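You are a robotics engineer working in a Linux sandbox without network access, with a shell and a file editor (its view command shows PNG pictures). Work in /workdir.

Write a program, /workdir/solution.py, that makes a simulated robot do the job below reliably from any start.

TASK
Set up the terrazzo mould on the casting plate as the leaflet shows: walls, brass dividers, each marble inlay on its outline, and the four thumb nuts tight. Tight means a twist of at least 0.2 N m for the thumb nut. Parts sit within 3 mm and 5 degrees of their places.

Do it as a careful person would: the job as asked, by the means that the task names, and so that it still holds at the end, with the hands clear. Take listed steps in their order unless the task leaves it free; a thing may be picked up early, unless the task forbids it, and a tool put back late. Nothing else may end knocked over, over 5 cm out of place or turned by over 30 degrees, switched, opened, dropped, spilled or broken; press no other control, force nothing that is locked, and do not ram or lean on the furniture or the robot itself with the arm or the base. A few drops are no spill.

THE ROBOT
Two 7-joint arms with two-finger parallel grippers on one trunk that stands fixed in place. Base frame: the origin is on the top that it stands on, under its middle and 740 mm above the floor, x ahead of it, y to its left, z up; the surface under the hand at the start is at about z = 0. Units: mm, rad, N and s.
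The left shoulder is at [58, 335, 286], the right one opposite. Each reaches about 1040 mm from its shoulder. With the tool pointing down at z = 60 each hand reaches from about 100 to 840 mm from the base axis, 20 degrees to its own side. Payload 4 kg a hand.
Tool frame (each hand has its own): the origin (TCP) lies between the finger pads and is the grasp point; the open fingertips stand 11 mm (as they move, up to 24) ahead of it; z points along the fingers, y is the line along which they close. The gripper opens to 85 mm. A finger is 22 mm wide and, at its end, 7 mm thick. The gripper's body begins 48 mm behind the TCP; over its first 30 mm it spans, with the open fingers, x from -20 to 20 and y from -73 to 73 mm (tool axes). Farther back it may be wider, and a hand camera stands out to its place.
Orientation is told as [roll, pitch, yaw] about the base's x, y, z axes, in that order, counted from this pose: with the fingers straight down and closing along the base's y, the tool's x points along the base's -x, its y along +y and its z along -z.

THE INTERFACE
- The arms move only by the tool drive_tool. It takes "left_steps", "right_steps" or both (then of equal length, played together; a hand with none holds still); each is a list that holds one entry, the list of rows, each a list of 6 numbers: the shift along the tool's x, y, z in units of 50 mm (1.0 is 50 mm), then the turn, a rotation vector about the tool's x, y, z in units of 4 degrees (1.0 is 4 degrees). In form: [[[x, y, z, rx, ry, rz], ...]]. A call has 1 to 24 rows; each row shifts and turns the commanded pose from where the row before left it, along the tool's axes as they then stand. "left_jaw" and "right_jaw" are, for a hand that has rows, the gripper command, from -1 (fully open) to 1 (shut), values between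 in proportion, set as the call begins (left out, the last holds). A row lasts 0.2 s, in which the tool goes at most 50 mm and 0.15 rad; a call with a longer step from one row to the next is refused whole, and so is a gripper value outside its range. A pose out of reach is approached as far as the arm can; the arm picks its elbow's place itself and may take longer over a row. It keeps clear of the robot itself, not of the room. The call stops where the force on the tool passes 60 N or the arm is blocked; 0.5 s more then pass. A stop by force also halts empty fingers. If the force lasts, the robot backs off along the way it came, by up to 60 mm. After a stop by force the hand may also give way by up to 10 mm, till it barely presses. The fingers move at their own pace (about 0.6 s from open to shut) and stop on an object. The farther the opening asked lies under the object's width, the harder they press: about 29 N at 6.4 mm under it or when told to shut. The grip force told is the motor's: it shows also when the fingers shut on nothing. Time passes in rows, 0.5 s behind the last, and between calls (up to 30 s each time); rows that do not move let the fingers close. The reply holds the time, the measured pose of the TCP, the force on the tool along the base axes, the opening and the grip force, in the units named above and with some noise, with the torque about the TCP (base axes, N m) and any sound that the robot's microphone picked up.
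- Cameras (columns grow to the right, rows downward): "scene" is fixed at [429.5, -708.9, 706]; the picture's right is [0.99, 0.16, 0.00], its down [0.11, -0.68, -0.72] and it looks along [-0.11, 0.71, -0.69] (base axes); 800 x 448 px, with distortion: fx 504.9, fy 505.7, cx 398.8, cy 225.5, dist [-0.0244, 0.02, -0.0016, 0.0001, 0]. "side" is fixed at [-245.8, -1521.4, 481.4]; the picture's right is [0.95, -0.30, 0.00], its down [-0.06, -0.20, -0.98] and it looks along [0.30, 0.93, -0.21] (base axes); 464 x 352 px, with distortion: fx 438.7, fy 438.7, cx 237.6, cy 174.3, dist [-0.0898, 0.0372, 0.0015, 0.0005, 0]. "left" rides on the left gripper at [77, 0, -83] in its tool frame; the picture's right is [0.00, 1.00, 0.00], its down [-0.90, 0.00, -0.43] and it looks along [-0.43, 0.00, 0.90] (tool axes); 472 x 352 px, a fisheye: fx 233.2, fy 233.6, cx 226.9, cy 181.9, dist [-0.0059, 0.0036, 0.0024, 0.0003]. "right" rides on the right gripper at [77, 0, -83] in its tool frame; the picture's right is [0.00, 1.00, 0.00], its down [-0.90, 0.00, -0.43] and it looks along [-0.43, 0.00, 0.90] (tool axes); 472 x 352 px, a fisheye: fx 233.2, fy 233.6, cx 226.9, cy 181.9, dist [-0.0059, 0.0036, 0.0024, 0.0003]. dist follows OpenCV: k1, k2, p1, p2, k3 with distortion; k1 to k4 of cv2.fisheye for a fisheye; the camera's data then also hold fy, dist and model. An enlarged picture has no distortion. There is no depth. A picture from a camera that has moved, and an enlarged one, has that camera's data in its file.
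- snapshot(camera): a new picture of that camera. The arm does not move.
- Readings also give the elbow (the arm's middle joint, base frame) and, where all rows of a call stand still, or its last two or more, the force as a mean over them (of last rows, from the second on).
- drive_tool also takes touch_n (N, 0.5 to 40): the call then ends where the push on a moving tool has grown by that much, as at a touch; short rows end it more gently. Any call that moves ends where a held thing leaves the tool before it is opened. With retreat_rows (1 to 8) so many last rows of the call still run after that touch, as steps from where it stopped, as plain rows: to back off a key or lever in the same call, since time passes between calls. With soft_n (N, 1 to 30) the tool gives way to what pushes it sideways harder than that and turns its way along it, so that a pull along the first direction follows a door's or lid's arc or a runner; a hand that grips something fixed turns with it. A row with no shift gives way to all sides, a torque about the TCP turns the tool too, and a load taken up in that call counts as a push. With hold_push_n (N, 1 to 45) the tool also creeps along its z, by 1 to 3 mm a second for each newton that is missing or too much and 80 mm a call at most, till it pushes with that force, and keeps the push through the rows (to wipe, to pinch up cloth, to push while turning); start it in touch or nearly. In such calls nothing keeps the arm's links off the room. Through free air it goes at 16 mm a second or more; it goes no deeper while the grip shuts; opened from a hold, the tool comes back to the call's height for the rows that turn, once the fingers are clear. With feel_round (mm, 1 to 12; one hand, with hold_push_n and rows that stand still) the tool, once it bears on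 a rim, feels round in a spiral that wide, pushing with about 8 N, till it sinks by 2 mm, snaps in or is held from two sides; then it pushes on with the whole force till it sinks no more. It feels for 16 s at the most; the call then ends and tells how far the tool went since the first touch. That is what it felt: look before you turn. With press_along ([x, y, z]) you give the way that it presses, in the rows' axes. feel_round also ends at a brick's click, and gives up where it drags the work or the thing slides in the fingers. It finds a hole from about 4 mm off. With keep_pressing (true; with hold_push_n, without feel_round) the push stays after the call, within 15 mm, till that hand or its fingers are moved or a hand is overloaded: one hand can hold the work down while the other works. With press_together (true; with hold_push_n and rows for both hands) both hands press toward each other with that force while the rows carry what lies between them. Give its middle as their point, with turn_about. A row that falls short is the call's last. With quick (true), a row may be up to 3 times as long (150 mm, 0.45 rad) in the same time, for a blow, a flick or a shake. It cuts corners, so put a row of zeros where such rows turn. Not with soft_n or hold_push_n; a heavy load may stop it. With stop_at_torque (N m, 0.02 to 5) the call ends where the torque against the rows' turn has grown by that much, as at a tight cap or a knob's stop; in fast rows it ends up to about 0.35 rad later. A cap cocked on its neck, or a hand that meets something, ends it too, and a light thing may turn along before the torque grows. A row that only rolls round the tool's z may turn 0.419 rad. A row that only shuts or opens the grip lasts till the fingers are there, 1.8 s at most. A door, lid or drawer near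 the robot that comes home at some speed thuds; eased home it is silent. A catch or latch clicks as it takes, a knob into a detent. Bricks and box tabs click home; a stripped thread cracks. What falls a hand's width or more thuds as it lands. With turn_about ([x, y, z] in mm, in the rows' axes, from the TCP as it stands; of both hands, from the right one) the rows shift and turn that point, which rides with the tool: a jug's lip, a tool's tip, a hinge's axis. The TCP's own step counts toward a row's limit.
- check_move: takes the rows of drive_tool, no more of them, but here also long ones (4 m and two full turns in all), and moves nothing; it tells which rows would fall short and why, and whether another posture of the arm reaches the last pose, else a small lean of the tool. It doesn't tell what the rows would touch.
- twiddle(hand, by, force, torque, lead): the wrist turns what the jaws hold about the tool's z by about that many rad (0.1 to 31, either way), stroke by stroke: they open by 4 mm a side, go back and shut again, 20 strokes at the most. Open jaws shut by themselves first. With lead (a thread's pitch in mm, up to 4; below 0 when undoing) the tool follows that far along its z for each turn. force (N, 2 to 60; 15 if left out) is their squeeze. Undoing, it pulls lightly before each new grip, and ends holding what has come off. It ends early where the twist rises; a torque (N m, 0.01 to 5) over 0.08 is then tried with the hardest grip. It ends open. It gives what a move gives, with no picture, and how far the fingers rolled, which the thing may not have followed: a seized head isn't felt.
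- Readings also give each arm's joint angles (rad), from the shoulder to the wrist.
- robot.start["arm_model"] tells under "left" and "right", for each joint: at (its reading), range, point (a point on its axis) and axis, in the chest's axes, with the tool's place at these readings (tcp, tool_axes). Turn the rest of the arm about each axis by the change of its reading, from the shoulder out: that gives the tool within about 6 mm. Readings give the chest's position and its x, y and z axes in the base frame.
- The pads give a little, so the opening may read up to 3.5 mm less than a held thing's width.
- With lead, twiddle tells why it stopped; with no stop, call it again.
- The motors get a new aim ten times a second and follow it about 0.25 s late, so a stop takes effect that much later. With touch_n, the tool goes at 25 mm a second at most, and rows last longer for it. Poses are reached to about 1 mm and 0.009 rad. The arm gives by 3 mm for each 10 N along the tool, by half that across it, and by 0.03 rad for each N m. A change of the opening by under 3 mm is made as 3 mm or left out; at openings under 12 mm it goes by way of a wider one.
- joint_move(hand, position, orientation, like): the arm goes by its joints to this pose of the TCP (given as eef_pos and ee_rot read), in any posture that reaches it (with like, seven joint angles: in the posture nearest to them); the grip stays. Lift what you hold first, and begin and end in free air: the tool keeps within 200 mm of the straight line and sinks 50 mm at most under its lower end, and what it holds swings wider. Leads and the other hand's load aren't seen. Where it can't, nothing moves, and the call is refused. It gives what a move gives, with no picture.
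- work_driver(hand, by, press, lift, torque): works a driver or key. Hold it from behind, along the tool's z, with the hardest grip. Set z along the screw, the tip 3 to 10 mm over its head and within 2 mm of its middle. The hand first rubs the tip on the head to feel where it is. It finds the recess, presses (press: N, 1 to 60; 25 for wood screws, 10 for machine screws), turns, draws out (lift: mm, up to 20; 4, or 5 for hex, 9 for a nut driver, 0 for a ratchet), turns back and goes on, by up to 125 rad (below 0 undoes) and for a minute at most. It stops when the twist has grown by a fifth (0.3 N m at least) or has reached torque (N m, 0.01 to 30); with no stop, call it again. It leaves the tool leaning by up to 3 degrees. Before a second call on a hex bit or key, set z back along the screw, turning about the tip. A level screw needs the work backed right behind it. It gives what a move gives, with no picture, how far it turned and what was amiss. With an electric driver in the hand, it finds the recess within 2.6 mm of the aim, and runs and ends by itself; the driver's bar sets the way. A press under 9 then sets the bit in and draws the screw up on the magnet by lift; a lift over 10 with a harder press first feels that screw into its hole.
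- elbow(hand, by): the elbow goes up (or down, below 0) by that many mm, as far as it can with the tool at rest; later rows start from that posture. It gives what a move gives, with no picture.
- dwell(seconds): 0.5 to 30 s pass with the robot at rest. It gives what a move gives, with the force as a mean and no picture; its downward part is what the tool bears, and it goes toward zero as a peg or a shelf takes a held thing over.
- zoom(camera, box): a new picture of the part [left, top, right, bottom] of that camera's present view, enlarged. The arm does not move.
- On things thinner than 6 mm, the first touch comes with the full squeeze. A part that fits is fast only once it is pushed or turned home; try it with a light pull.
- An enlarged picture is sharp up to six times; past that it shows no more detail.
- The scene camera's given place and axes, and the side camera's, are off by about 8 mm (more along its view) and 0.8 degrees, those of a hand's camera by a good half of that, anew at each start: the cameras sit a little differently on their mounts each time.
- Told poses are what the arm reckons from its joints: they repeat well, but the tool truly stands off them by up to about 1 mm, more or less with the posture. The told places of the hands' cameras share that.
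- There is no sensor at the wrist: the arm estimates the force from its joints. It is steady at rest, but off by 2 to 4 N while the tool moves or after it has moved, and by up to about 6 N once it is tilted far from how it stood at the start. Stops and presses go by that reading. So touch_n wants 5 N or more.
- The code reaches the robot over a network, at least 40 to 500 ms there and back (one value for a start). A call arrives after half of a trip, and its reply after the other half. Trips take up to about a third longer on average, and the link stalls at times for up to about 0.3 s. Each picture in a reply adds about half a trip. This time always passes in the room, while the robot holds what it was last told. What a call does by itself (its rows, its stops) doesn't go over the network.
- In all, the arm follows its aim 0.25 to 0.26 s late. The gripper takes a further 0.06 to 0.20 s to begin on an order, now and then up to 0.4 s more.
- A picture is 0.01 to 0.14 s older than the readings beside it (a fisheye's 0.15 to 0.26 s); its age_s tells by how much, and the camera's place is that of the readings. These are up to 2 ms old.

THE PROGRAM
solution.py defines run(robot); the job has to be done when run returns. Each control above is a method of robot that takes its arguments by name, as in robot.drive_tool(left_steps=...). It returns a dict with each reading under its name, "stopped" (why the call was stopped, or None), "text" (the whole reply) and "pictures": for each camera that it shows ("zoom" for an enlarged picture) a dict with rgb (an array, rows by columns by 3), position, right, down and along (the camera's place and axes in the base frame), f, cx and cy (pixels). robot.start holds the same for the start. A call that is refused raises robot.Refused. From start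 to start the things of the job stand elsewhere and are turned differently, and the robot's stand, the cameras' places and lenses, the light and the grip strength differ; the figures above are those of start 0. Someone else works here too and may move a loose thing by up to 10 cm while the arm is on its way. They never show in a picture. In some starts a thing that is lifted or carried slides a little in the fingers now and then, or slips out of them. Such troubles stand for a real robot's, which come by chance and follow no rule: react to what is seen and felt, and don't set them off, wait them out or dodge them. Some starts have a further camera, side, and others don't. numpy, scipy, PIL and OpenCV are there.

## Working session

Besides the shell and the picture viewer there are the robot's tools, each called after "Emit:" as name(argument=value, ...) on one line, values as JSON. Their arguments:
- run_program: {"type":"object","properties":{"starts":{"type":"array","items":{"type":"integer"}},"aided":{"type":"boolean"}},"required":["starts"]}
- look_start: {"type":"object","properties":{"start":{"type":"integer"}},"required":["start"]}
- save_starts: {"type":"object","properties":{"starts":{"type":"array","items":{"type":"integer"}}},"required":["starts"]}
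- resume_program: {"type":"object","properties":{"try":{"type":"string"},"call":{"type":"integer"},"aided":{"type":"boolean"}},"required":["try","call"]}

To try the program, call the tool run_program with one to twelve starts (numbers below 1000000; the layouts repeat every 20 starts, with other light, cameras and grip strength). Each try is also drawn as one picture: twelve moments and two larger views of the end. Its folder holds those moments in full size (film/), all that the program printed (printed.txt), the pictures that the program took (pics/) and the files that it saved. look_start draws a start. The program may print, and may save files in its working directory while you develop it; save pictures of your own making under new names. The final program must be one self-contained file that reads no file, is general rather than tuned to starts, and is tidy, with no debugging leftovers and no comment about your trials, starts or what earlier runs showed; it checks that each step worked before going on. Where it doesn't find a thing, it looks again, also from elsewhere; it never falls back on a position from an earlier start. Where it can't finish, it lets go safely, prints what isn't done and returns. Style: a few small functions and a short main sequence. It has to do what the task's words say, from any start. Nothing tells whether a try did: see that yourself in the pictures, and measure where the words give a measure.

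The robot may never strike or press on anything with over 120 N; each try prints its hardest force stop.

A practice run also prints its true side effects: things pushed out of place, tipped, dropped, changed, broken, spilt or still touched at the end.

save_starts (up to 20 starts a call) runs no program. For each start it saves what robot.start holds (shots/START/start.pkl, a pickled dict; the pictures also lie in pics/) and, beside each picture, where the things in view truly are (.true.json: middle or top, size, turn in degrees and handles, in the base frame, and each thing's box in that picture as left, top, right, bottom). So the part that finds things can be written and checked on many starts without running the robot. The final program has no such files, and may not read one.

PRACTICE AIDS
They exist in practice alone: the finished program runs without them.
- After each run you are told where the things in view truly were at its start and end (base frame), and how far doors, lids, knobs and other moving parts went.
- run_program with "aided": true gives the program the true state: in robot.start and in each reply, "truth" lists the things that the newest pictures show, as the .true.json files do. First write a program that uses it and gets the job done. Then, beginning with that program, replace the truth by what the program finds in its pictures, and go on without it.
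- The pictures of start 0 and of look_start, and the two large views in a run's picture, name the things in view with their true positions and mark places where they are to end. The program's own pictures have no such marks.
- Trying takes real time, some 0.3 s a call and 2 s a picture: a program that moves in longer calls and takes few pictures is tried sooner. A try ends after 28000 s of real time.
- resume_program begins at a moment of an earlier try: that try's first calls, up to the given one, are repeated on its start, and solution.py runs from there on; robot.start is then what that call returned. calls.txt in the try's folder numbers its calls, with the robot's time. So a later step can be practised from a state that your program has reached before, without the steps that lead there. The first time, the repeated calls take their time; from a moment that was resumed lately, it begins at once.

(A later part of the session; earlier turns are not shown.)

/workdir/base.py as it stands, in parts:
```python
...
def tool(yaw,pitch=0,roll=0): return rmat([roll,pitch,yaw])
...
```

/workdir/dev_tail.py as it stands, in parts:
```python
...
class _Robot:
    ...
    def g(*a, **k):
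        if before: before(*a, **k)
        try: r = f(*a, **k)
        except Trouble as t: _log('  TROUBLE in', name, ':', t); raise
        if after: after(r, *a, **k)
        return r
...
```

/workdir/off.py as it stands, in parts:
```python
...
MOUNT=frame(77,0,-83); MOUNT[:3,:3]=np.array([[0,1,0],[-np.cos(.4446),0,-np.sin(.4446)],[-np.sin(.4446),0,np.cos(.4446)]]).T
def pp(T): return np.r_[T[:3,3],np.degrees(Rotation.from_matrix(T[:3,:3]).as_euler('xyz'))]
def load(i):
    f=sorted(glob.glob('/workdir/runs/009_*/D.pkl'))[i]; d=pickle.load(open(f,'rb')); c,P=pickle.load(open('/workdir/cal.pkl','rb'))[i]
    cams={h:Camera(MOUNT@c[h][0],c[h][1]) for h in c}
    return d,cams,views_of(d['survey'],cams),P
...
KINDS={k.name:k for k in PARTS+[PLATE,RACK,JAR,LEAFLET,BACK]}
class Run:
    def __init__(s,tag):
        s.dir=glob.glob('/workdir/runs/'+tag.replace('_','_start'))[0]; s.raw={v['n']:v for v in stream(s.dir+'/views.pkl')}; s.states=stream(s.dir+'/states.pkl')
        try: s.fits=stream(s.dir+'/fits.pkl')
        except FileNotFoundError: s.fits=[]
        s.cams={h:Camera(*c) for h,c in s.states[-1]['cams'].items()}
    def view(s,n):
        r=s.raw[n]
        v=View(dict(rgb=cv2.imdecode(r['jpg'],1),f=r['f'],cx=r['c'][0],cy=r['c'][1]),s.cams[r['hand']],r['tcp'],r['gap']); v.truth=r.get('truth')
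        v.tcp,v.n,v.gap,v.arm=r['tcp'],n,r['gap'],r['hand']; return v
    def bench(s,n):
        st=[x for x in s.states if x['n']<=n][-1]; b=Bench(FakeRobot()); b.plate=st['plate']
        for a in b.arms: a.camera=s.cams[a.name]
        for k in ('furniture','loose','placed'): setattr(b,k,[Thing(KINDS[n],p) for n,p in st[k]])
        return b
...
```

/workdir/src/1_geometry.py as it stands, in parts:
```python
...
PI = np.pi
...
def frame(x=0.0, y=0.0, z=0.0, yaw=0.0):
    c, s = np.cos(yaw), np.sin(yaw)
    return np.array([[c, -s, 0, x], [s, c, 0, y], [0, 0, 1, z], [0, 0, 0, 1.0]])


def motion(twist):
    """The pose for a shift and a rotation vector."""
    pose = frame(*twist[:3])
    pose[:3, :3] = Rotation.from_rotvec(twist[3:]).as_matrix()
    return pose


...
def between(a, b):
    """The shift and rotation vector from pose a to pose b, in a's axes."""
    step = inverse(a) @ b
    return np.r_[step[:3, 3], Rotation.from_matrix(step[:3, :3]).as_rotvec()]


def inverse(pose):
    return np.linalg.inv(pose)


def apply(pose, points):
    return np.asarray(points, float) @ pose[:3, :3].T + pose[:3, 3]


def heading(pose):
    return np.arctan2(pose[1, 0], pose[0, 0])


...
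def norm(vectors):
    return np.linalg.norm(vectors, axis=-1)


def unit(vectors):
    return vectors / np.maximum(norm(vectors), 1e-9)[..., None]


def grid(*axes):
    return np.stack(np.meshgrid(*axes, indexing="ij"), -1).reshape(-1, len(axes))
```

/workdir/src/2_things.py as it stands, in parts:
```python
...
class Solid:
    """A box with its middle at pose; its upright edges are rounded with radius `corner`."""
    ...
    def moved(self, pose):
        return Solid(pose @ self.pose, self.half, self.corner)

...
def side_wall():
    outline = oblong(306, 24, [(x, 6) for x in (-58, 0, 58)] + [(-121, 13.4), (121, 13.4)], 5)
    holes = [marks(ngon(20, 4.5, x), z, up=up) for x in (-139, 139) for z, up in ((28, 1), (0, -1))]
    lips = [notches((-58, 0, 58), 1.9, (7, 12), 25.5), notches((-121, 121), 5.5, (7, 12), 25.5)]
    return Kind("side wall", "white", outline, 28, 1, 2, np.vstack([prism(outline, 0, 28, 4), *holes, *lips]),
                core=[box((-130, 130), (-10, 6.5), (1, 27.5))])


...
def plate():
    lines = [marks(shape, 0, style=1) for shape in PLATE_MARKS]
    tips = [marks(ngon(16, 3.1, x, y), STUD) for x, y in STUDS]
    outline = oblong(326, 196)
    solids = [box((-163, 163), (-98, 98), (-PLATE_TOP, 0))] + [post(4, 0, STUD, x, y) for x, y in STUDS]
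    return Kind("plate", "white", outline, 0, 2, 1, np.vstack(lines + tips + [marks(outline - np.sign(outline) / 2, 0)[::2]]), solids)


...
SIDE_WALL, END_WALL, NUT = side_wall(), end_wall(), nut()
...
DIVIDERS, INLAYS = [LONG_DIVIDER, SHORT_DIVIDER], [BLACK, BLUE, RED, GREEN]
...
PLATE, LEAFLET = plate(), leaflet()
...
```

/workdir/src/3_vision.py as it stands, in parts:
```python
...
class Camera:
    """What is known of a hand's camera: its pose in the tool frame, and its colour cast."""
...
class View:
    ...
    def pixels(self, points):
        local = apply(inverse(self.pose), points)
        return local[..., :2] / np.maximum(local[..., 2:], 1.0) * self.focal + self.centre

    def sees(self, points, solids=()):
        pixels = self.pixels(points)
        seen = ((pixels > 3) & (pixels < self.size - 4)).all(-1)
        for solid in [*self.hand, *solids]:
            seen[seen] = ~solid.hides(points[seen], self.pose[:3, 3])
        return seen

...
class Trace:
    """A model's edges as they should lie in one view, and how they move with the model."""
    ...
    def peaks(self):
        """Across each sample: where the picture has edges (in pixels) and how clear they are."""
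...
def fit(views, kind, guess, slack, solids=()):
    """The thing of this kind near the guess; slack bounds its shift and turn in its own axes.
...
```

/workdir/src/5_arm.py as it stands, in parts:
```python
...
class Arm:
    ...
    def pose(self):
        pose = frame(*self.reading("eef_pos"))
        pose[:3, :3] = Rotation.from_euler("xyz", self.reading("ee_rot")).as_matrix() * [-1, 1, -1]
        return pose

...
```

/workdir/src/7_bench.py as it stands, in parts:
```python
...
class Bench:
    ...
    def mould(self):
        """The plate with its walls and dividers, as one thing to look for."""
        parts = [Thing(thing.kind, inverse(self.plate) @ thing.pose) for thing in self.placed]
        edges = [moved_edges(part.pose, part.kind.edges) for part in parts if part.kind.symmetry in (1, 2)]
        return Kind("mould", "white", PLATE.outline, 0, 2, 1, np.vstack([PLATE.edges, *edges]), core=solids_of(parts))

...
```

View /workdir/v/a.png

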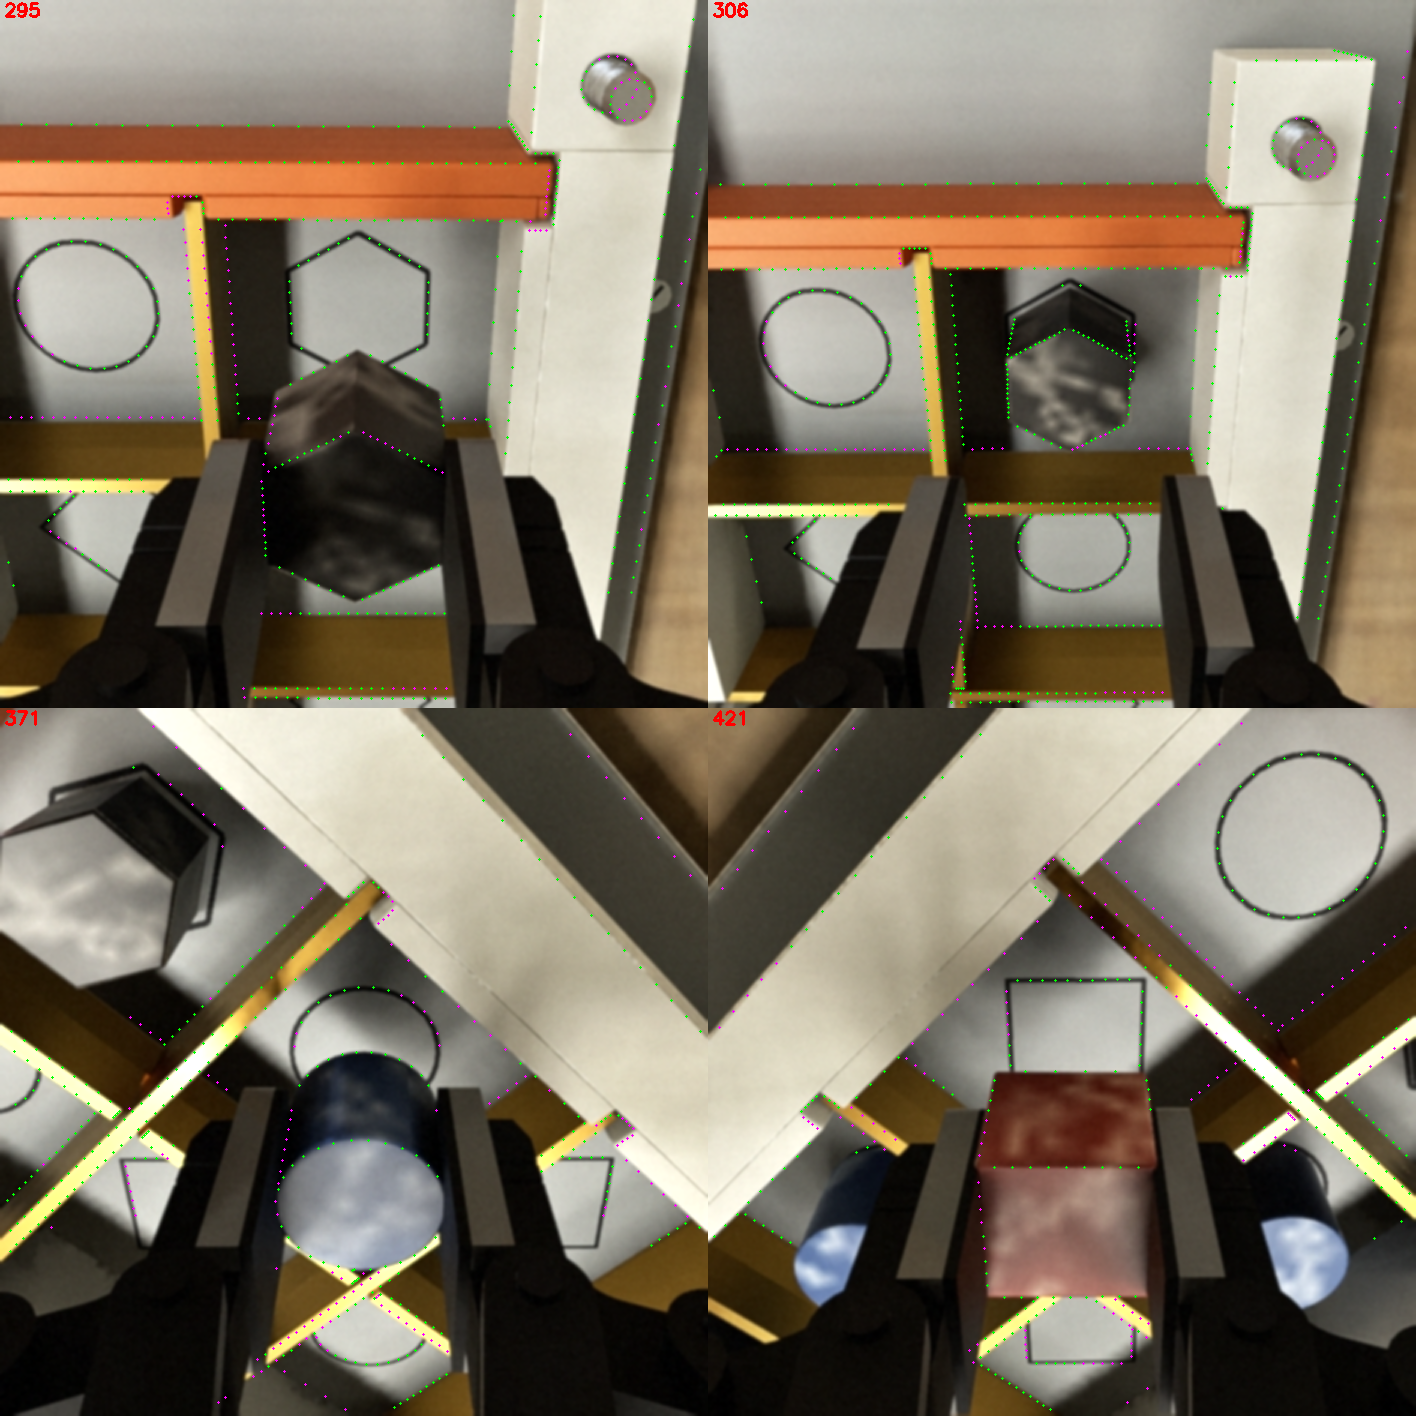

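```bash
cd /workdir && cat > t14.py <<'E'
from off import *
for s in '0134568 9'.replace(' ',''):
    r=Run('012_'+s); st=r.states[-1]; v=[x for x in r.raw.values() if x['truth']][-1]
    seen={}
    for x in r.raw.values():
        for t in x['truth'] or []:
            if t['name']=='side wall' and t['centre'][2]==29: seen[tuple(t['centre'])]=seen.get(tuple(t['centre']),0)+1
    print(s,pp(st['plate']).round(2),seen, {h:between(MOUNT,c[0]).round(3)[:3] for h,c in st['cams'].items()})
print(v['truth'][0])
print(set(t['name'] for x in r.raw.values() for t in x['truth'] or []))
E
python t14.py; grep -h "jaw': 1.0" -A0 runs/012_start[1689]/log.txt | awk '{print $NF}' | sort -n | uniq -c | awk '{printf "%s:%s ", $2,$1}'
```

```text
0 [384.7    0.17  15.     0.     0.   -89.99] {} {'left': array([-2.26 , -5.916,  2.866]), 'right': array([ 2.145, -2.142, -6.53 ])}
1 [384.87  -0.14  15.     0.     0.   -89.97] {(315.0, 0.0, 29.0): 46, (455.0, 0.0, 29.0): 43, (315.0, -1.0, 29.0): 11, (456.0, 0.0, 29.0): 65, (314.0, 0.0, 29.0): 57} {'left': array([ -0.592, -10.178,  12.534]), 'right': array([ 4.087, -0.137,  4.879])}
3 [ 384.88 -100.22   15.      0.      0.    -89.95] {(315.0, -100.0, 29.0): 3} {'left': array([-1.158, -0.504, 12.705]), 'right': array([ 4.819, -1.472, -8.523])}
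4 [ 385.26 -100.27   15.      0.      0.    -89.99] {(315.0, -100.0, 29.0): 24, (455.0, -100.0, 29.0): 17, (315.0, -101.0, 29.0): 5, (455.0, -101.0, 29.0): 6} {'left': array([-4.858, -1.093,  4.004]), 'right': array([ 3.294,  1.027, -7.768])}
5 [384.92  -0.07  15.     0.     0.   -90.06] {(315.0, 1.0, 29.0): 30, (455.0, 0.0, 29.0): 1, (456.0, 0.0, 29.0): 91, (315.0, 0.0, 29.0): 26, (314.0, 0.0, 29.0): 43} {'left': array([-1.5  , -2.697, -2.481]), 'right': array([1.814, 0.396, 4.448])}
6 [384.63  -0.64  15.     0.     0.   -90.29] {(315.0, 0.0, 29.0): 50, (456.0, -1.0, 29.0): 15, (315.0, -1.0, 29.0): 8, (456.0, 0.0, 29.0): 111, (314.0, 0.0, 29.0): 46, (314.0, -1.0, 29.0): 28} {'left': array([-0.657, -1.391, -3.252]), 'right': array([ 4.041, -2.268, -4.199])}
8 [384.33 -50.28  15.     0.     0.   -89.94] {(314.0, -50.0, 29.0): 1, (315.0, -50.0, 29.0): 109, (455.0, -50.0, 29.0): 12, (456.0, -50.0, 29.0): 34, (315.0, -51.0, 29.0): 4, (456.0, -49.0, 29.0): 62} {'left': array([-4.757, -0.101,  7.805]), 'right': array([ 3.686, -3.297, -3.476])}
9 [ 384.11 -150.38   15.      0.      0.    -89.91] {(315.0, -150.0, 29.0): 55, (455.0, -150.0, 29.0): 34, (315.0, -151.0, 29.0): 18, (455.0, -149.0, 29.0): 84, (315.0, -149.0, 29.0): 51} {'left': array([2.849, 1.158, 0.135]), 'right': array([-3.842, -1.579,  8.178])}
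{'name': 'side wall', 'centre': [315.0, -149.0, 29.0], 'size': [306.0, 24.0, 28.0], 'yaw': -90.0, 'tilt': 0, 'foot_top_z': [15.0, 43.0]}
{'round inlay', 'square inlay', 'long divider', 'end wall', 'side wall', 'hexagon inlay', 'short divider'}
--:86 2.6:3 2.9:12 3.3:1 9.9:3 10.1:6 23.9:7 24.1:10 24.3:1 25.6:8 25.7:3 25.9:9 26.0:6 26.1:4 26.4:1 26.7:1 26.8:2 27.2:2 27.6:1 27.7:5 27.9:1 28.1:1 
```

```bash
cd /workdir && cat > t15.py <<'E'
from off import *
# per sight: z-fixed part fit vs truth ; mould fit variants vs true plate. errors in tool axes
rows=[]
for s in '1689':
    r=Run('012_'+s); P=r.states[-1]['plate']; PT=frame(385,round(P[1,3]/50)*50,15,-PI/2); last=-99; cnt=0
    for f in r.fits:
        if f['kind'] in KINDS and f['slack'][0]==2.5:
            n=f['views'][0]; first=n-last>9; last=n; v=r.view(n); k=KINDS[f['kind']]
            if first: load=inverse(v.tcp)@f['guess']; cnt=0
            cnt+=1
            if cnt>2: continue
            b=r.bench(n); g=v.tcp@load; sol=[Solid(*x) for x in f['solids']]
            a=fit([v],k.gripped,g,[2.5,1.5,0,0,0,.015],sol)
            c=apply(a.pose,[0,0,k.half[2]]); near=[x for x in v.truth if x['name'].split()[0] in k.name]
            R=v.tcp[:3,:3]; e=np.full(3,np.nan)
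            if near: e=(c-min(near,key=lambda x:norm(c-x['centre']))['centre'])@R
            loc=apply(inverse(P),c)*[1,1,0]; out=[]
            for kk,z in ((b.mould(),1.5),(b.mould(),0),(PLATE,1.5),(PLATE,0)):
                if kk is PLATE: kk=replace(PLATE,core=b.mould().core)
                m=fit([v],kk,P,[3,3,z,0,0,.012],a.solids); out.append((apply(m.pose,loc)-apply(PT,loc))@R)
            rows.append((k.name,s,e,between(g,a.pose)[:3],np.array(out),a.score))
pickle.dump(rows,open('x0.pkl','wb'))
E
python t15.py; cat > t16.py <<'E'
from off import *
rows=pickle.load(open('x0.pkl','rb')); np.set_printoptions(precision=2)
for key in (0,1):
  for k in dict.fromkeys(r[key] for r in rows):
    R=[r for r in rows if r[key]==k]; e=np.array([r[2] for r in R]); m=np.array([r[4] for r in R])
    print('%-20s'%k,len(R),'part',np.nanmean(e,0),np.nanstd(e,0),'min score %.2f'%min(r[5] for r in R),'| mould x,z',*['%.2f/%.2f,%.2f'%(m[:,i,0].mean(),m[:,i,0].std(),m[:,i,2].mean()) for i in range(4)],'| rel x',*['%.2f/%.2f'%(np.nanmean(e[:,0]-m[:,i,0]),np.nanstd(e[:,0]-m[:,i,0])) for i in range(4)])
E
python t16.py
```

```text
side wall            18 part [0.27 0.63 0.42] [0.4  0.85 0.74] min score 0.37 | mould x,z -0.15/0.40,1.47 0.32/0.37,-0.00 -0.16/0.41,1.17 0.19/0.35,-0.00 | rel x 0.42/0.39 -0.05/0.41 0.43/0.43 0.08/0.45
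end wall             20 part [-0.47 -0.3   0.47] [0.72 0.5  0.71] min score 0.42 | mould x,z -0.35/0.62,0.68 -0.18/0.64,0.00 -0.10/0.80,-0.16 -0.16/0.69,0.00 | rel x -0.13/0.44 -0.30/0.30 -0.38/0.34 -0.31/0.25
long divider         8 part [0.26 0.92 0.19] [0.23 0.74 0.25] min score 0.52 | mould x,z -0.19/0.46,1.50 -0.36/0.49,-0.00 -0.36/0.27,1.44 -0.07/0.26,-0.00 | rel x 0.45/0.55 0.62/0.60 0.62/0.39 0.33/0.36
short divider        24 part [-0.01  0.74  0.15] [0.65 0.27 0.34] min score 0.57 | mould x,z -0.53/0.57,1.37 0.15/0.65,0.00 -0.73/0.49,1.14 -0.18/0.55,0.00 | rel x 0.53/0.32 -0.15/0.33 0.72/0.29 0.17/0.26
black hexagon inlay  18 part [0.13 0.37 0.48] [1.1  0.63 1.32] min score 0.30 | mould x,z -0.10/0.50,1.22 0.37/0.38,0.00 -0.11/0.46,0.72 0.28/0.44,0.00 | rel x 0.23/1.17 -0.24/1.09 0.24/1.03 -0.16/1.22
blue round inlay     16 part [-0.    0.37  0.14] [1.05 0.95 0.38] min score 0.34 | mould x,z -0.40/0.99,1.09 -0.03/0.80,0.00 -0.62/0.66,1.17 -0.11/0.52,0.00 | rel x 0.39/0.57 0.03/0.52 0.62/0.58 0.10/0.63
red square inlay     16 part [0.44 0.3  0.21] [1.12 0.76 0.25] min score 0.47 | mould x,z -0.63/0.41,1.32 -0.11/0.49,0.00 -0.56/0.48,1.21 -0.10/0.39,0.00 | rel x 1.07/1.00 0.55/0.84 1.00/0.88 0.53/0.89
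green round inlay    16 part [0.5  0.33 0.11] [0.67 0.78 0.32] min score 0.29 | mould x,z -0.01/0.63,0.83 0.27/0.56,-0.00 0.16/0.50,0.10 0.15/0.21,-0.00 | rel x 0.51/0.85 0.23/0.70 0.34/0.57 0.36/0.58
thumb nut            32 part [nan nan nan] [nan nan nan] min score 0.39 | mould x,z 0.55/0.93,0.23 0.60/0.47,0.00 1.85/1.51,-1.35 1.29/1.56,0.00 | rel x nan/nan nan/nan nan/nan nan/nan
1                    40 part [0.11 0.09 0.1 ] [0.68 0.67 0.37] min score 0.30 | mould x,z -0.18/0.74,1.00 0.19/0.61,0.00 0.20/1.19,0.26 0.26/0.94,0.00 | rel x 0.52/0.55 0.06/0.48 0.36/0.53 0.12/0.55
6                    40 part [0.37 0.53 0.22] [0.87 0.67 0.39] min score 0.40 | mould x,z 0.05/0.70,1.10 0.45/0.68,0.00 0.31/1.37,0.52 0.48/1.04,0.00 | rel x 0.47/0.83 0.03/0.78 0.55/0.89 0.21/0.71
8                    44 part [0.09 0.44 0.4 ] [0.85 0.65 0.66] min score 0.34 | mould x,z -0.00/0.91,0.65 0.11/0.61,0.00 -0.15/1.06,0.69 0.13/0.93,0.00 | rel x 0.32/0.63 0.05/0.65 0.55/0.66 0.15/0.64
9                    44 part [-0.12  0.48  0.37] [0.96 0.95 1.  ] min score 0.29 | mould x,z -0.44/0.63,1.22 -0.00/0.51,0.00 0.05/1.19,0.11 0.12/0.89,0.00 | rel x 0.38/0.99 -0.05/0.83 0.25/0.75 -0.02/0.85/workdir/t16.py:6: RuntimeWarning: Mean of empty slice
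  print('%-20s'%k,len(R),'part',np.nanmean(e,0),np.nanstd(e,0),'min score %.2f'%min(r[5] for r in R),'| mould x,z',*['%.2f/%.2f,%.2f'%(m[:,i,0].mean(),m[:,i,0].std(),m[:,i,2].mean()) for i in range(4)],'| rel x',*['%.2f/%.2f'%(np.nanmean(e[:,0]-m[:,i,0]),np.nanstd(e[:,0]-m[:,i,0])) for i in range(4)])
numpy/lib/_nanfunctions_impl.py:2015: RuntimeWarning: Degrees of freedom <= 0 for slice.
  var = nanvar(a, axis=axis, dtype=dtype, out=out, ddof=ddof,
```

```bash
cd /workdir && cat > t17.py <<'E'
from off import *
for s in '1689':
    r=Run('012_'+s); P=r.states[-1]['plate']; out=[]
    ns=[n for n in r.raw if n<r.states[0]['n']][12:]+[f['views'][0] for f in r.fits if f['kind']=='mould'][::2]
    for n in ns:
        v=r.view(n); b=r.bench(max(n,r.states[0]['n'])); held=[f for f in r.fits if f['kind']=='mould' and f['views'][0]==n]
        m=fit([v],b.mould(),P,[4,4,5,0,0,.012],[Solid(*x) for x in held[0]['solids']] if held else [])
        if m.score>.55: out.append((v.arm=='left',v.pose[2,3]-15,m.pose[2,3]-15,v.focal,len(b.placed)))
    out=np.array(out)
    for h in (0,1):
        o=out[out[:,0]==h]
        print(s,h,*['%d:%.1f/%.1f(%d)'%(lo,o[k,2].mean(),o[k,2].std(),k.sum()) for lo in range(90,290,20) for k in [(o[:,1]>=lo)&(o[:,1]<lo+20)] if k.any()])
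E
python t17.py
```

```text
1 0 90:-1.2/0.0(2) 110:-1.4/0.4(5) 130:-1.4/0.2(4) 150:-1.2/0.7(9) 170:-0.7/0.7(5) 250:0.7/0.8(4)
1 1 90:-1.5/0.2(3) 110:-1.1/0.4(4) 130:-0.7/0.7(9) 150:-0.9/1.0(7) 170:-0.6/0.0(2) 250:0.5/0.7(3)
6 0 110:-1.9/0.1(3) 130:-2.0/0.3(11) 150:-1.8/0.4(11) 170:-1.7/0.5(8) 190:-0.7/0.1(2) 270:0.5/0.5(4)
6 1 110:-1.3/0.2(4) 130:-0.7/0.4(3) 150:-0.9/0.5(10) 170:0.0/1.8(6) 190:0.1/0.0(1) 250:0.3/0.0(1) 270:1.1/0.5(2)
8 0 110:-1.5/0.4(3) 130:-1.5/0.4(4) 150:-1.3/0.6(6) 170:-1.2/0.8(9) 250:0.6/0.2(3) 270:1.6/0.0(1)
8 1 90:-1.7/0.6(2) 110:-1.4/0.5(4) 130:0.3/1.7(7) 150:-0.6/1.9(11) 170:-0.2/0.1(2) 250:0.4/0.8(3)
9 0 90:-1.5/0.5(5) 110:-1.6/0.2(4) 130:-1.4/0.5(8) 150:-1.6/0.6(14) 170:-0.9/0.8(3) 250:0.5/0.4(4)
9 1 110:-1.8/0.6(3) 130:-0.9/0.9(4) 150:-1.1/0.4(7) 170:-0.4/0.6(4) 250:-0.1/0.3(3)
```

```bash
cd /workdir && cat > t18.py <<'E'
from off import *
points=np.c_[grid([-100,-35,35,100],[-45,0,45]),np.zeros(12)]
def solve(S,P,m0,free):
    def mis(u):
        M=m0@motion(u[:6]); X=apply(P@frame(*u[6:8],0,u[8]),points); out=[]
        for v,seen,ok in S:
            l=apply(inverse(v.tool@M),X[ok]); out.append(((l[:,:2]/l[:,2:]*v.focal*(1+u[9:11]*free)+v.centre)-seen[ok])/v.focal*l[:,2:])
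        return np.r_[np.concatenate(out).ravel(),u[9:]*1e-3]
    o=optimize.least_squares(mis,np.zeros(11),loss='soft_l1',f_scale=.5,x_scale='jac'); return o.x,np.sqrt(np.mean(o.fun**2))
for s in '1689':
    r=Run('012_'+s); P=r.states[-1]['plate']; S={'left':[],'right':[]}
    ns=[n for n in r.raw if n<r.states[0]['n']]+[f['views'][0] for f in r.fits if f['kind']=='mould'][::2]
    for i,n in enumerate(ns):
        v=r.view(n); b=r.bench(max(n,r.states[0]['n'])); held=[f for f in r.fits if f['kind']=='mould' and f['views'][0]==n]
        k=replace(PLATE,edges=PLATE.edges[PLATE.edges[:,12]==1],core=b.mould().core)
        m=fit([v],k,P,[4,4,5,.02,.02,.012],[Solid(*x) for x in held[0]['solids']] if held else [])
        X=apply(m.pose,points); ok=v.sees(X)
        if m.score>.7 and ok.sum()>=4 and len(b.placed)<8: S[v.arm].append((v,v.pixels(X),ok,i))
    for h in S:
        for name,sub in (('cal',[x[:3] for x in S[h] if 12<=x[3]<24]),('all',[x[:3] for x in S[h]])):
            if len(sub)<4: continue
            a,ea=solve(sub,P,r.cams[h].mount,0); c,ec=solve(sub,P,r.cams[h].mount,1)
            print(s,h,name,len(sub),a[:3].round(1),'%.2f'%ea,'| free',c[:3].round(1),(c[9:]*100).round(2),'%.2f'%ec)
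E
python t18.py
```

```text
1 left cal 6 [ 0.5  0.3 -1.4] 0.14 | free [ 0.5  0.2 -2. ] [0.27 0.41] 0.12
1 left all 17 [ 0.5  0.6 -1.4] 0.18 | free [ 0.5  0.7 -1.7] [0.18 0.22] 0.17
1 right cal 6 [-0.6 -0.1 -1.1] 0.08 | free [-0.6 -0.1 -0.7] [-0.21 -0.26] 0.08
1 right all 19 [-0.7 -0.5 -1.1] 0.21 | free [-0.7 -0.4 -1.9] [0.32 0.44] 0.19
6 left cal 5 [ 0.8  0.1 -1.4] 0.09 | free [ 0.8  0.1 -1.3] [-0.03 -0.06] 0.09
6 left all 15 [ 0.4 -0.  -1.4] 0.13 | free [ 0.3 -0.  -1.2] [-0.03 -0.1 ] 0.12
6 right cal 7 [-1.   0.8 -1.8] 0.15 | free [-1.   0.8 -1.9] [0.01 0.11] 0.14
6 right all 22 [-1.8  1.  -1.8] 0.17 | free [-1.8  1.  -1.9] [-0.01  0.06] 0.17
8 left cal 5 [ 0.5  0.1 -1.4] 0.09 | free [ 0.5  0.1 -1. ] [-0.14 -0.2 ] 0.08
8 left all 13 [ 0.5 -0.2 -1.5] 0.13 | free [ 0.5 -0.2 -1.7] [0.11 0.09] 0.13
8 right cal 7 [-0.8  0.7 -1.6] 0.13 | free [-0.8  0.7 -1.5] [ 0.02 -0.08] 0.13
8 right all 24 [-1.4  0.6 -1.5] 0.17 | free [-1.4  0.7 -2.1] [0.31 0.31] 0.16
9 left cal 5 [ 0.7 -0.3 -1.3] 0.05 | free [ 0.7 -0.3 -1.3] [-0.01 -0.04] 0.05
9 left all 11 [ 0.6 -0.3 -1.3] 0.07 | free [ 0.7 -0.3 -1.4] [0.06 0.1 ] 0.06
9 right cal 7 [-0.6  0.3 -1.3] 0.18 | free [-0.6  0.4 -2.2] [0.42 0.52] 0.17
9 right all 24 [-0.5  0.6 -1.3] 0.21 | free [-0.5  0.7 -1.8] [0.27 0.36] 0.20
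```

```bash
cd /workdir && cat > t19.py <<'E'
from off import *
# recalibrate with marks only, second pass; cache
MARKS=replace(PLATE,edges=PLATE.edges[PLATE.edges[:,12]==1])
points=np.c_[grid([-100,-35,35,100],[-45,0,45]),np.zeros(12)]
out={}
for s in '01345689':
    r=Run('012_'+s); P=r.states[-1]['plate']; ns=[n for n in r.raw if n<=r.states[0]['n']][12:]; res={}
    for h in ('left','right'):
        V=[v for v in map(r.view,ns) if v.arm==h]; S=[]
        for v in V:
            m=fit([v],MARKS,P,[6,6,8,.025,.025,.02]); S.append((v,v.pixels(apply(m.pose,points))))
        cam=r.cams[h]; m0=cam.mount
        def mis(u):
            cam.mount=m0@motion(u[:6]); X=apply(P@frame(*u[6:8],0,u[8]),points)
            return np.concatenate([(v.pixels(X)-seen).ravel() for v,seen in S])
        o=optimize.least_squares(mis,np.zeros(9),loss='soft_l1',f_scale=2,x_scale='jac'); mis(o.x)
        res[h]=(cam.mount,P@frame(*o.x[6:8],0,o.x[8])); print(s,h,len(V),o.x[:3].round(1),np.degrees(o.x[3:6]).round(2),pp(res[h][1]).round(2)[[0,1,5]],'%.2f px'%o.fun.std())
    out['012_'+s]=res
pickle.dump(out,open('recal.pkl','wb'))
E
python t19.py
```

```text
0 left 6 [ 0.8  0.7 -1.6] [ 0.09 -0.15 -0.07] [384.74   0.02 -89.93] 0.23 px
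0 right 6 [-0.8  0.6 -1.6] [0.05 0.15 0.  ] [384.66   0.27 -89.99] 0.18 px
1 left 6 [ 0.6  0.2 -1.3] [-0.01 -0.13  0.04] [385.26  -0.   -90.1 ] 0.26 px
1 right 6 [-0.6 -0.1 -1.2] [-0.09  0.13  0.02] [384.4   -0.23 -89.9 ] 0.13 px
3 left 6 [ 0.5  0.  -1.2] [-0.06 -0.15  0.14] [ 384.77 -100.13  -90.06] 0.18 px
3 right 6 [-0.5  0.4 -1.5] [0.02 0.09 0.1 ] [ 384.83 -100.2   -90.07] 0.17 px
4 left 6 [ 0.5  0.3 -1.4] [-0.02 -0.15  0.14] [ 385.45 -100.31  -90.04] 0.11 px
4 right 6 [-0.7  0.5 -1.5] [ 0.03  0.14 -0.05] [ 385.07 -100.21  -90.02] 0.15 px
5 left 6 [ 0.4 -0.4 -1. ] [-0.14 -0.09 -0.01] [384.96  -0.17 -90.08] 0.17 px
5 right 6 [-0.7  0.8 -1.4] [0.12 0.15 0.  ] [384.88   0.01 -90.  ] 0.18 px
6 left 6 [ 0.6  0.1 -1.4] [-0.04 -0.11 -0.04] [384.22  -0.78 -90.26] 0.15 px
6 right 6 [-0.8  0.8 -1.6] [0.09 0.15 0.04] [384.84  -0.46 -90.34] 0.23 px
8 left 6 [ 0.5  0.  -1.3] [-0.06 -0.12  0.02] [384.14 -50.4  -89.76] 0.15 px
8 right 6 [-0.8  0.7 -1.6] [0.09 0.16 0.04] [384.41 -50.11 -90.16] 0.22 px
9 left 6 [ 0.5 -0.3 -1.3] [-0.13 -0.13  0.1 ] [ 384.55 -150.37  -90.13] 0.15 px
9 right 6 [-0.7  0.4 -1.3] [ 0.01  0.16 -0.03] [ 383.73 -150.37  -89.77] 0.29 px
```

```bash
cd /workdir && python - <<'E'
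import re
s=open('off.py').read()
s=s.replace("""        s.cams={h:Camera(*c) for h,c in s.states[-1]['cams'].items()}
""","""        s.cams={h:Camera(*c) for h,c in s.states[-1]['cams'].items()}
        for h,(m,_) in pickle.load(open('/workdir/recal.pkl','rb')).get(tag,{}).items(): s.cams[h].mount=m
""")
open('off.py','w').write(s)
E
cat > t20.py <<'E'
from off import *
def measure(items,make,p0,names,nuis=(0,1,5)):
    """items: (view,pose,solids); make(p)->edges with the same sample count"""
    p=np.array(p0,float); poses=[it[1] for it in items]
    for width in (2.5,2,1.5,1.2,1,1):
        E=make(p); D=[(make(p+d*1e-3)[:,:3]-E[:,:3])*1e3 for d in np.eye(len(p))]
        H=np.eye(len(p))*.05; g=np.zeros(len(p)); back=[]; sup=[]
        for i,(v,_,sol) in enumerate(items):
            t=Trace(v,E,poses[i],sol)
            if len(t.points)<8: continue
            idx=[np.argmin(norm(E[:,:3]-q)) for q in t.points]; J=(t.flow*t.normal[...,None]).sum(1)
            A=np.stack([(J[:,:3]*d[idx]).sum(1) for d in D],1); B=J[:,list(nuis)]
            where,clear=t.peaks(); m=clear*np.exp(-.5*(where/width)**2); sh=m/(m.sum(1,keepdims=True)+.3); w=sh.sum(1); y=(sh*where).sum(1)
            BB=np.linalg.inv(B.T@(B*w[:,None])+np.diag([1 if k<3 else 1e4 for k in nuis])); AB=A.T@(B*w[:,None])
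            H+=A.T@(A*w[:,None])-AB@BB@AB.T; g+=A.T@y-AB@BB@B.T@y; back.append((i,BB,B.T@y,AB)); sup.append((clear*(abs(where)<1.2)).max(1).mean())
        dp=np.linalg.solve(H,g); p+=dp
        for i,BB,By,AB in back:
            tw=np.zeros(6); tw[list(nuis)]=BB@(By-AB.T@dp); poses[i]=poses[i]@motion(tw)
    print(len(back),'support %.2f'%np.mean(sup),*['%s %.2f±%.2f'%x for x in zip(names,p,np.sqrt(np.diag(np.linalg.inv(H)))*3)])
RUNS={s:Run('012_'+s) for s in '16895'}
def resting(kind):
    out=[]
    for s,r in RUNS.items():
        for f in r.fits:
            if f['kind']==kind.name and f['score']>.5 and f['slack'][0] in (8,4) and f['views'][0]>r.states[0]['n']:
                v=r.view(f['views'][0]); sol=[Solid(*x) for x in f['solids']]; g=f['guess']
                if kind is NUT and f['slack'][0]==4: continue
                t=fit([v],kind,frame(*f['pose'][:2,3],round(g[2,3]),heading(f['pose'])),[3,3,0,0,0,.03],sol)
                out.append((v,t.pose,sol+[c.moved(t.pose) for c in kind.core]))
    return out
def radial(E,sel,dr,dz):
    E=E.copy(); n=unit(E[:,:2]); E[sel,:2]+=n[sel]*dr; E[sel,2]+=dz; return E
if __name__=='__main__':
  for k in INLAYS:
    E0=k.edges; top=E0[:,2]>23.9; bot=E0[:,2]<.1; sil=E0[:,12]==2
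    print(k.name,end=' '); measure(resting(k),lambda p:radial(radial(radial(E0,top,p[0],p[1]),bot,p[2],0),sil,p[3],0),[0]*4,['top dr','top dz','bot dr','sil dr'])
  E0=NUT.edges; top=abs(E0[:,2]-19.7)<.01; bot=abs(E0[:,2]-8)<.01; sil=E0[:,12]==2; hole=E0[:,2]>19.9
  measure(resting(NUT),lambda p:radial(radial(radial(radial(E0,top,p[0],p[1]),bot,p[3],p[2]),sil,p[3],0),hole,p[4],p[1]),[0]*5,['top dr','top dz','bot dz','sil dr','hole dr'])
  items=[]
  for s,r in RUNS.items():
    for n in [n for n in r.raw if n<=r.states[0]['n']][12:]+[f['views'][0] for f in r.fits if f['kind']=='mould'][:8]:
        v=r.view(n); held=[f for f in r.fits if f['kind']=='mould' and f['views'][0]==n]
        items.append((v,r.states[-1]['plate'],r.bench(max(n,r.states[0]['n'])).mould().core+([Solid(*x) for x in held[0]['solids']] if held else [])))
  E0=PLATE.edges; tips=E0[:,2]>1; rim=(E0[:,12]==0)&~tips; cen=np.sign(E0[:,:2])*[139,70]
  def mk(p):
    E=E0.copy(); E[tips,:2]+=unit(E[tips,:2]-cen[tips])*p[0]; E[tips,2]+=p[1]
    a=rim&(abs(E0[:,4])>.9); b=rim&(abs(E0[:,3])>.9); E[a,0]+=np.sign(E[a,0])*p[2]; E[b,1]+=np.sign(E[b,1])*p[3]; E[rim,2]+=p[4]; return E
  measure(items,mk,[0]*5,['tip dr','tip dz','dx','dy','rim dz'])
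E
python t20.py
```

```text
black hexagon inlay 29 support 0.86 top dr -0.34±0.06 top dz 0.31±0.65 bot dr -0.02±0.31 sil dr -0.01±0.09
blue round inlay 29 support 0.88 top dr -0.25±0.06 top dz -0.18±0.51 bot dr -0.05±0.24 sil dr -0.18±0.07
red square inlay 37 support 0.89 top dr -0.33±0.06 top dz 0.34±0.51 bot dr -0.43±0.34 sil dr -0.34±0.09
green round inlay 25 support 0.86 top dr -0.18±0.06 top dz -0.63±0.52 bot dr 0.19±0.26 sil dr -0.24±0.08
36 support 0.89 top dr -0.31±0.07 top dz -0.32±0.68 bot dz 0.77±0.76 sil dr -0.13±0.10 hole dr -0.03±0.05
100 support 0.95 tip dr 0.25±0.08 tip dz 0.32±0.13 dx 2.39±0.10 dy 2.31±0.05 rim dz -1.85±0.12
```

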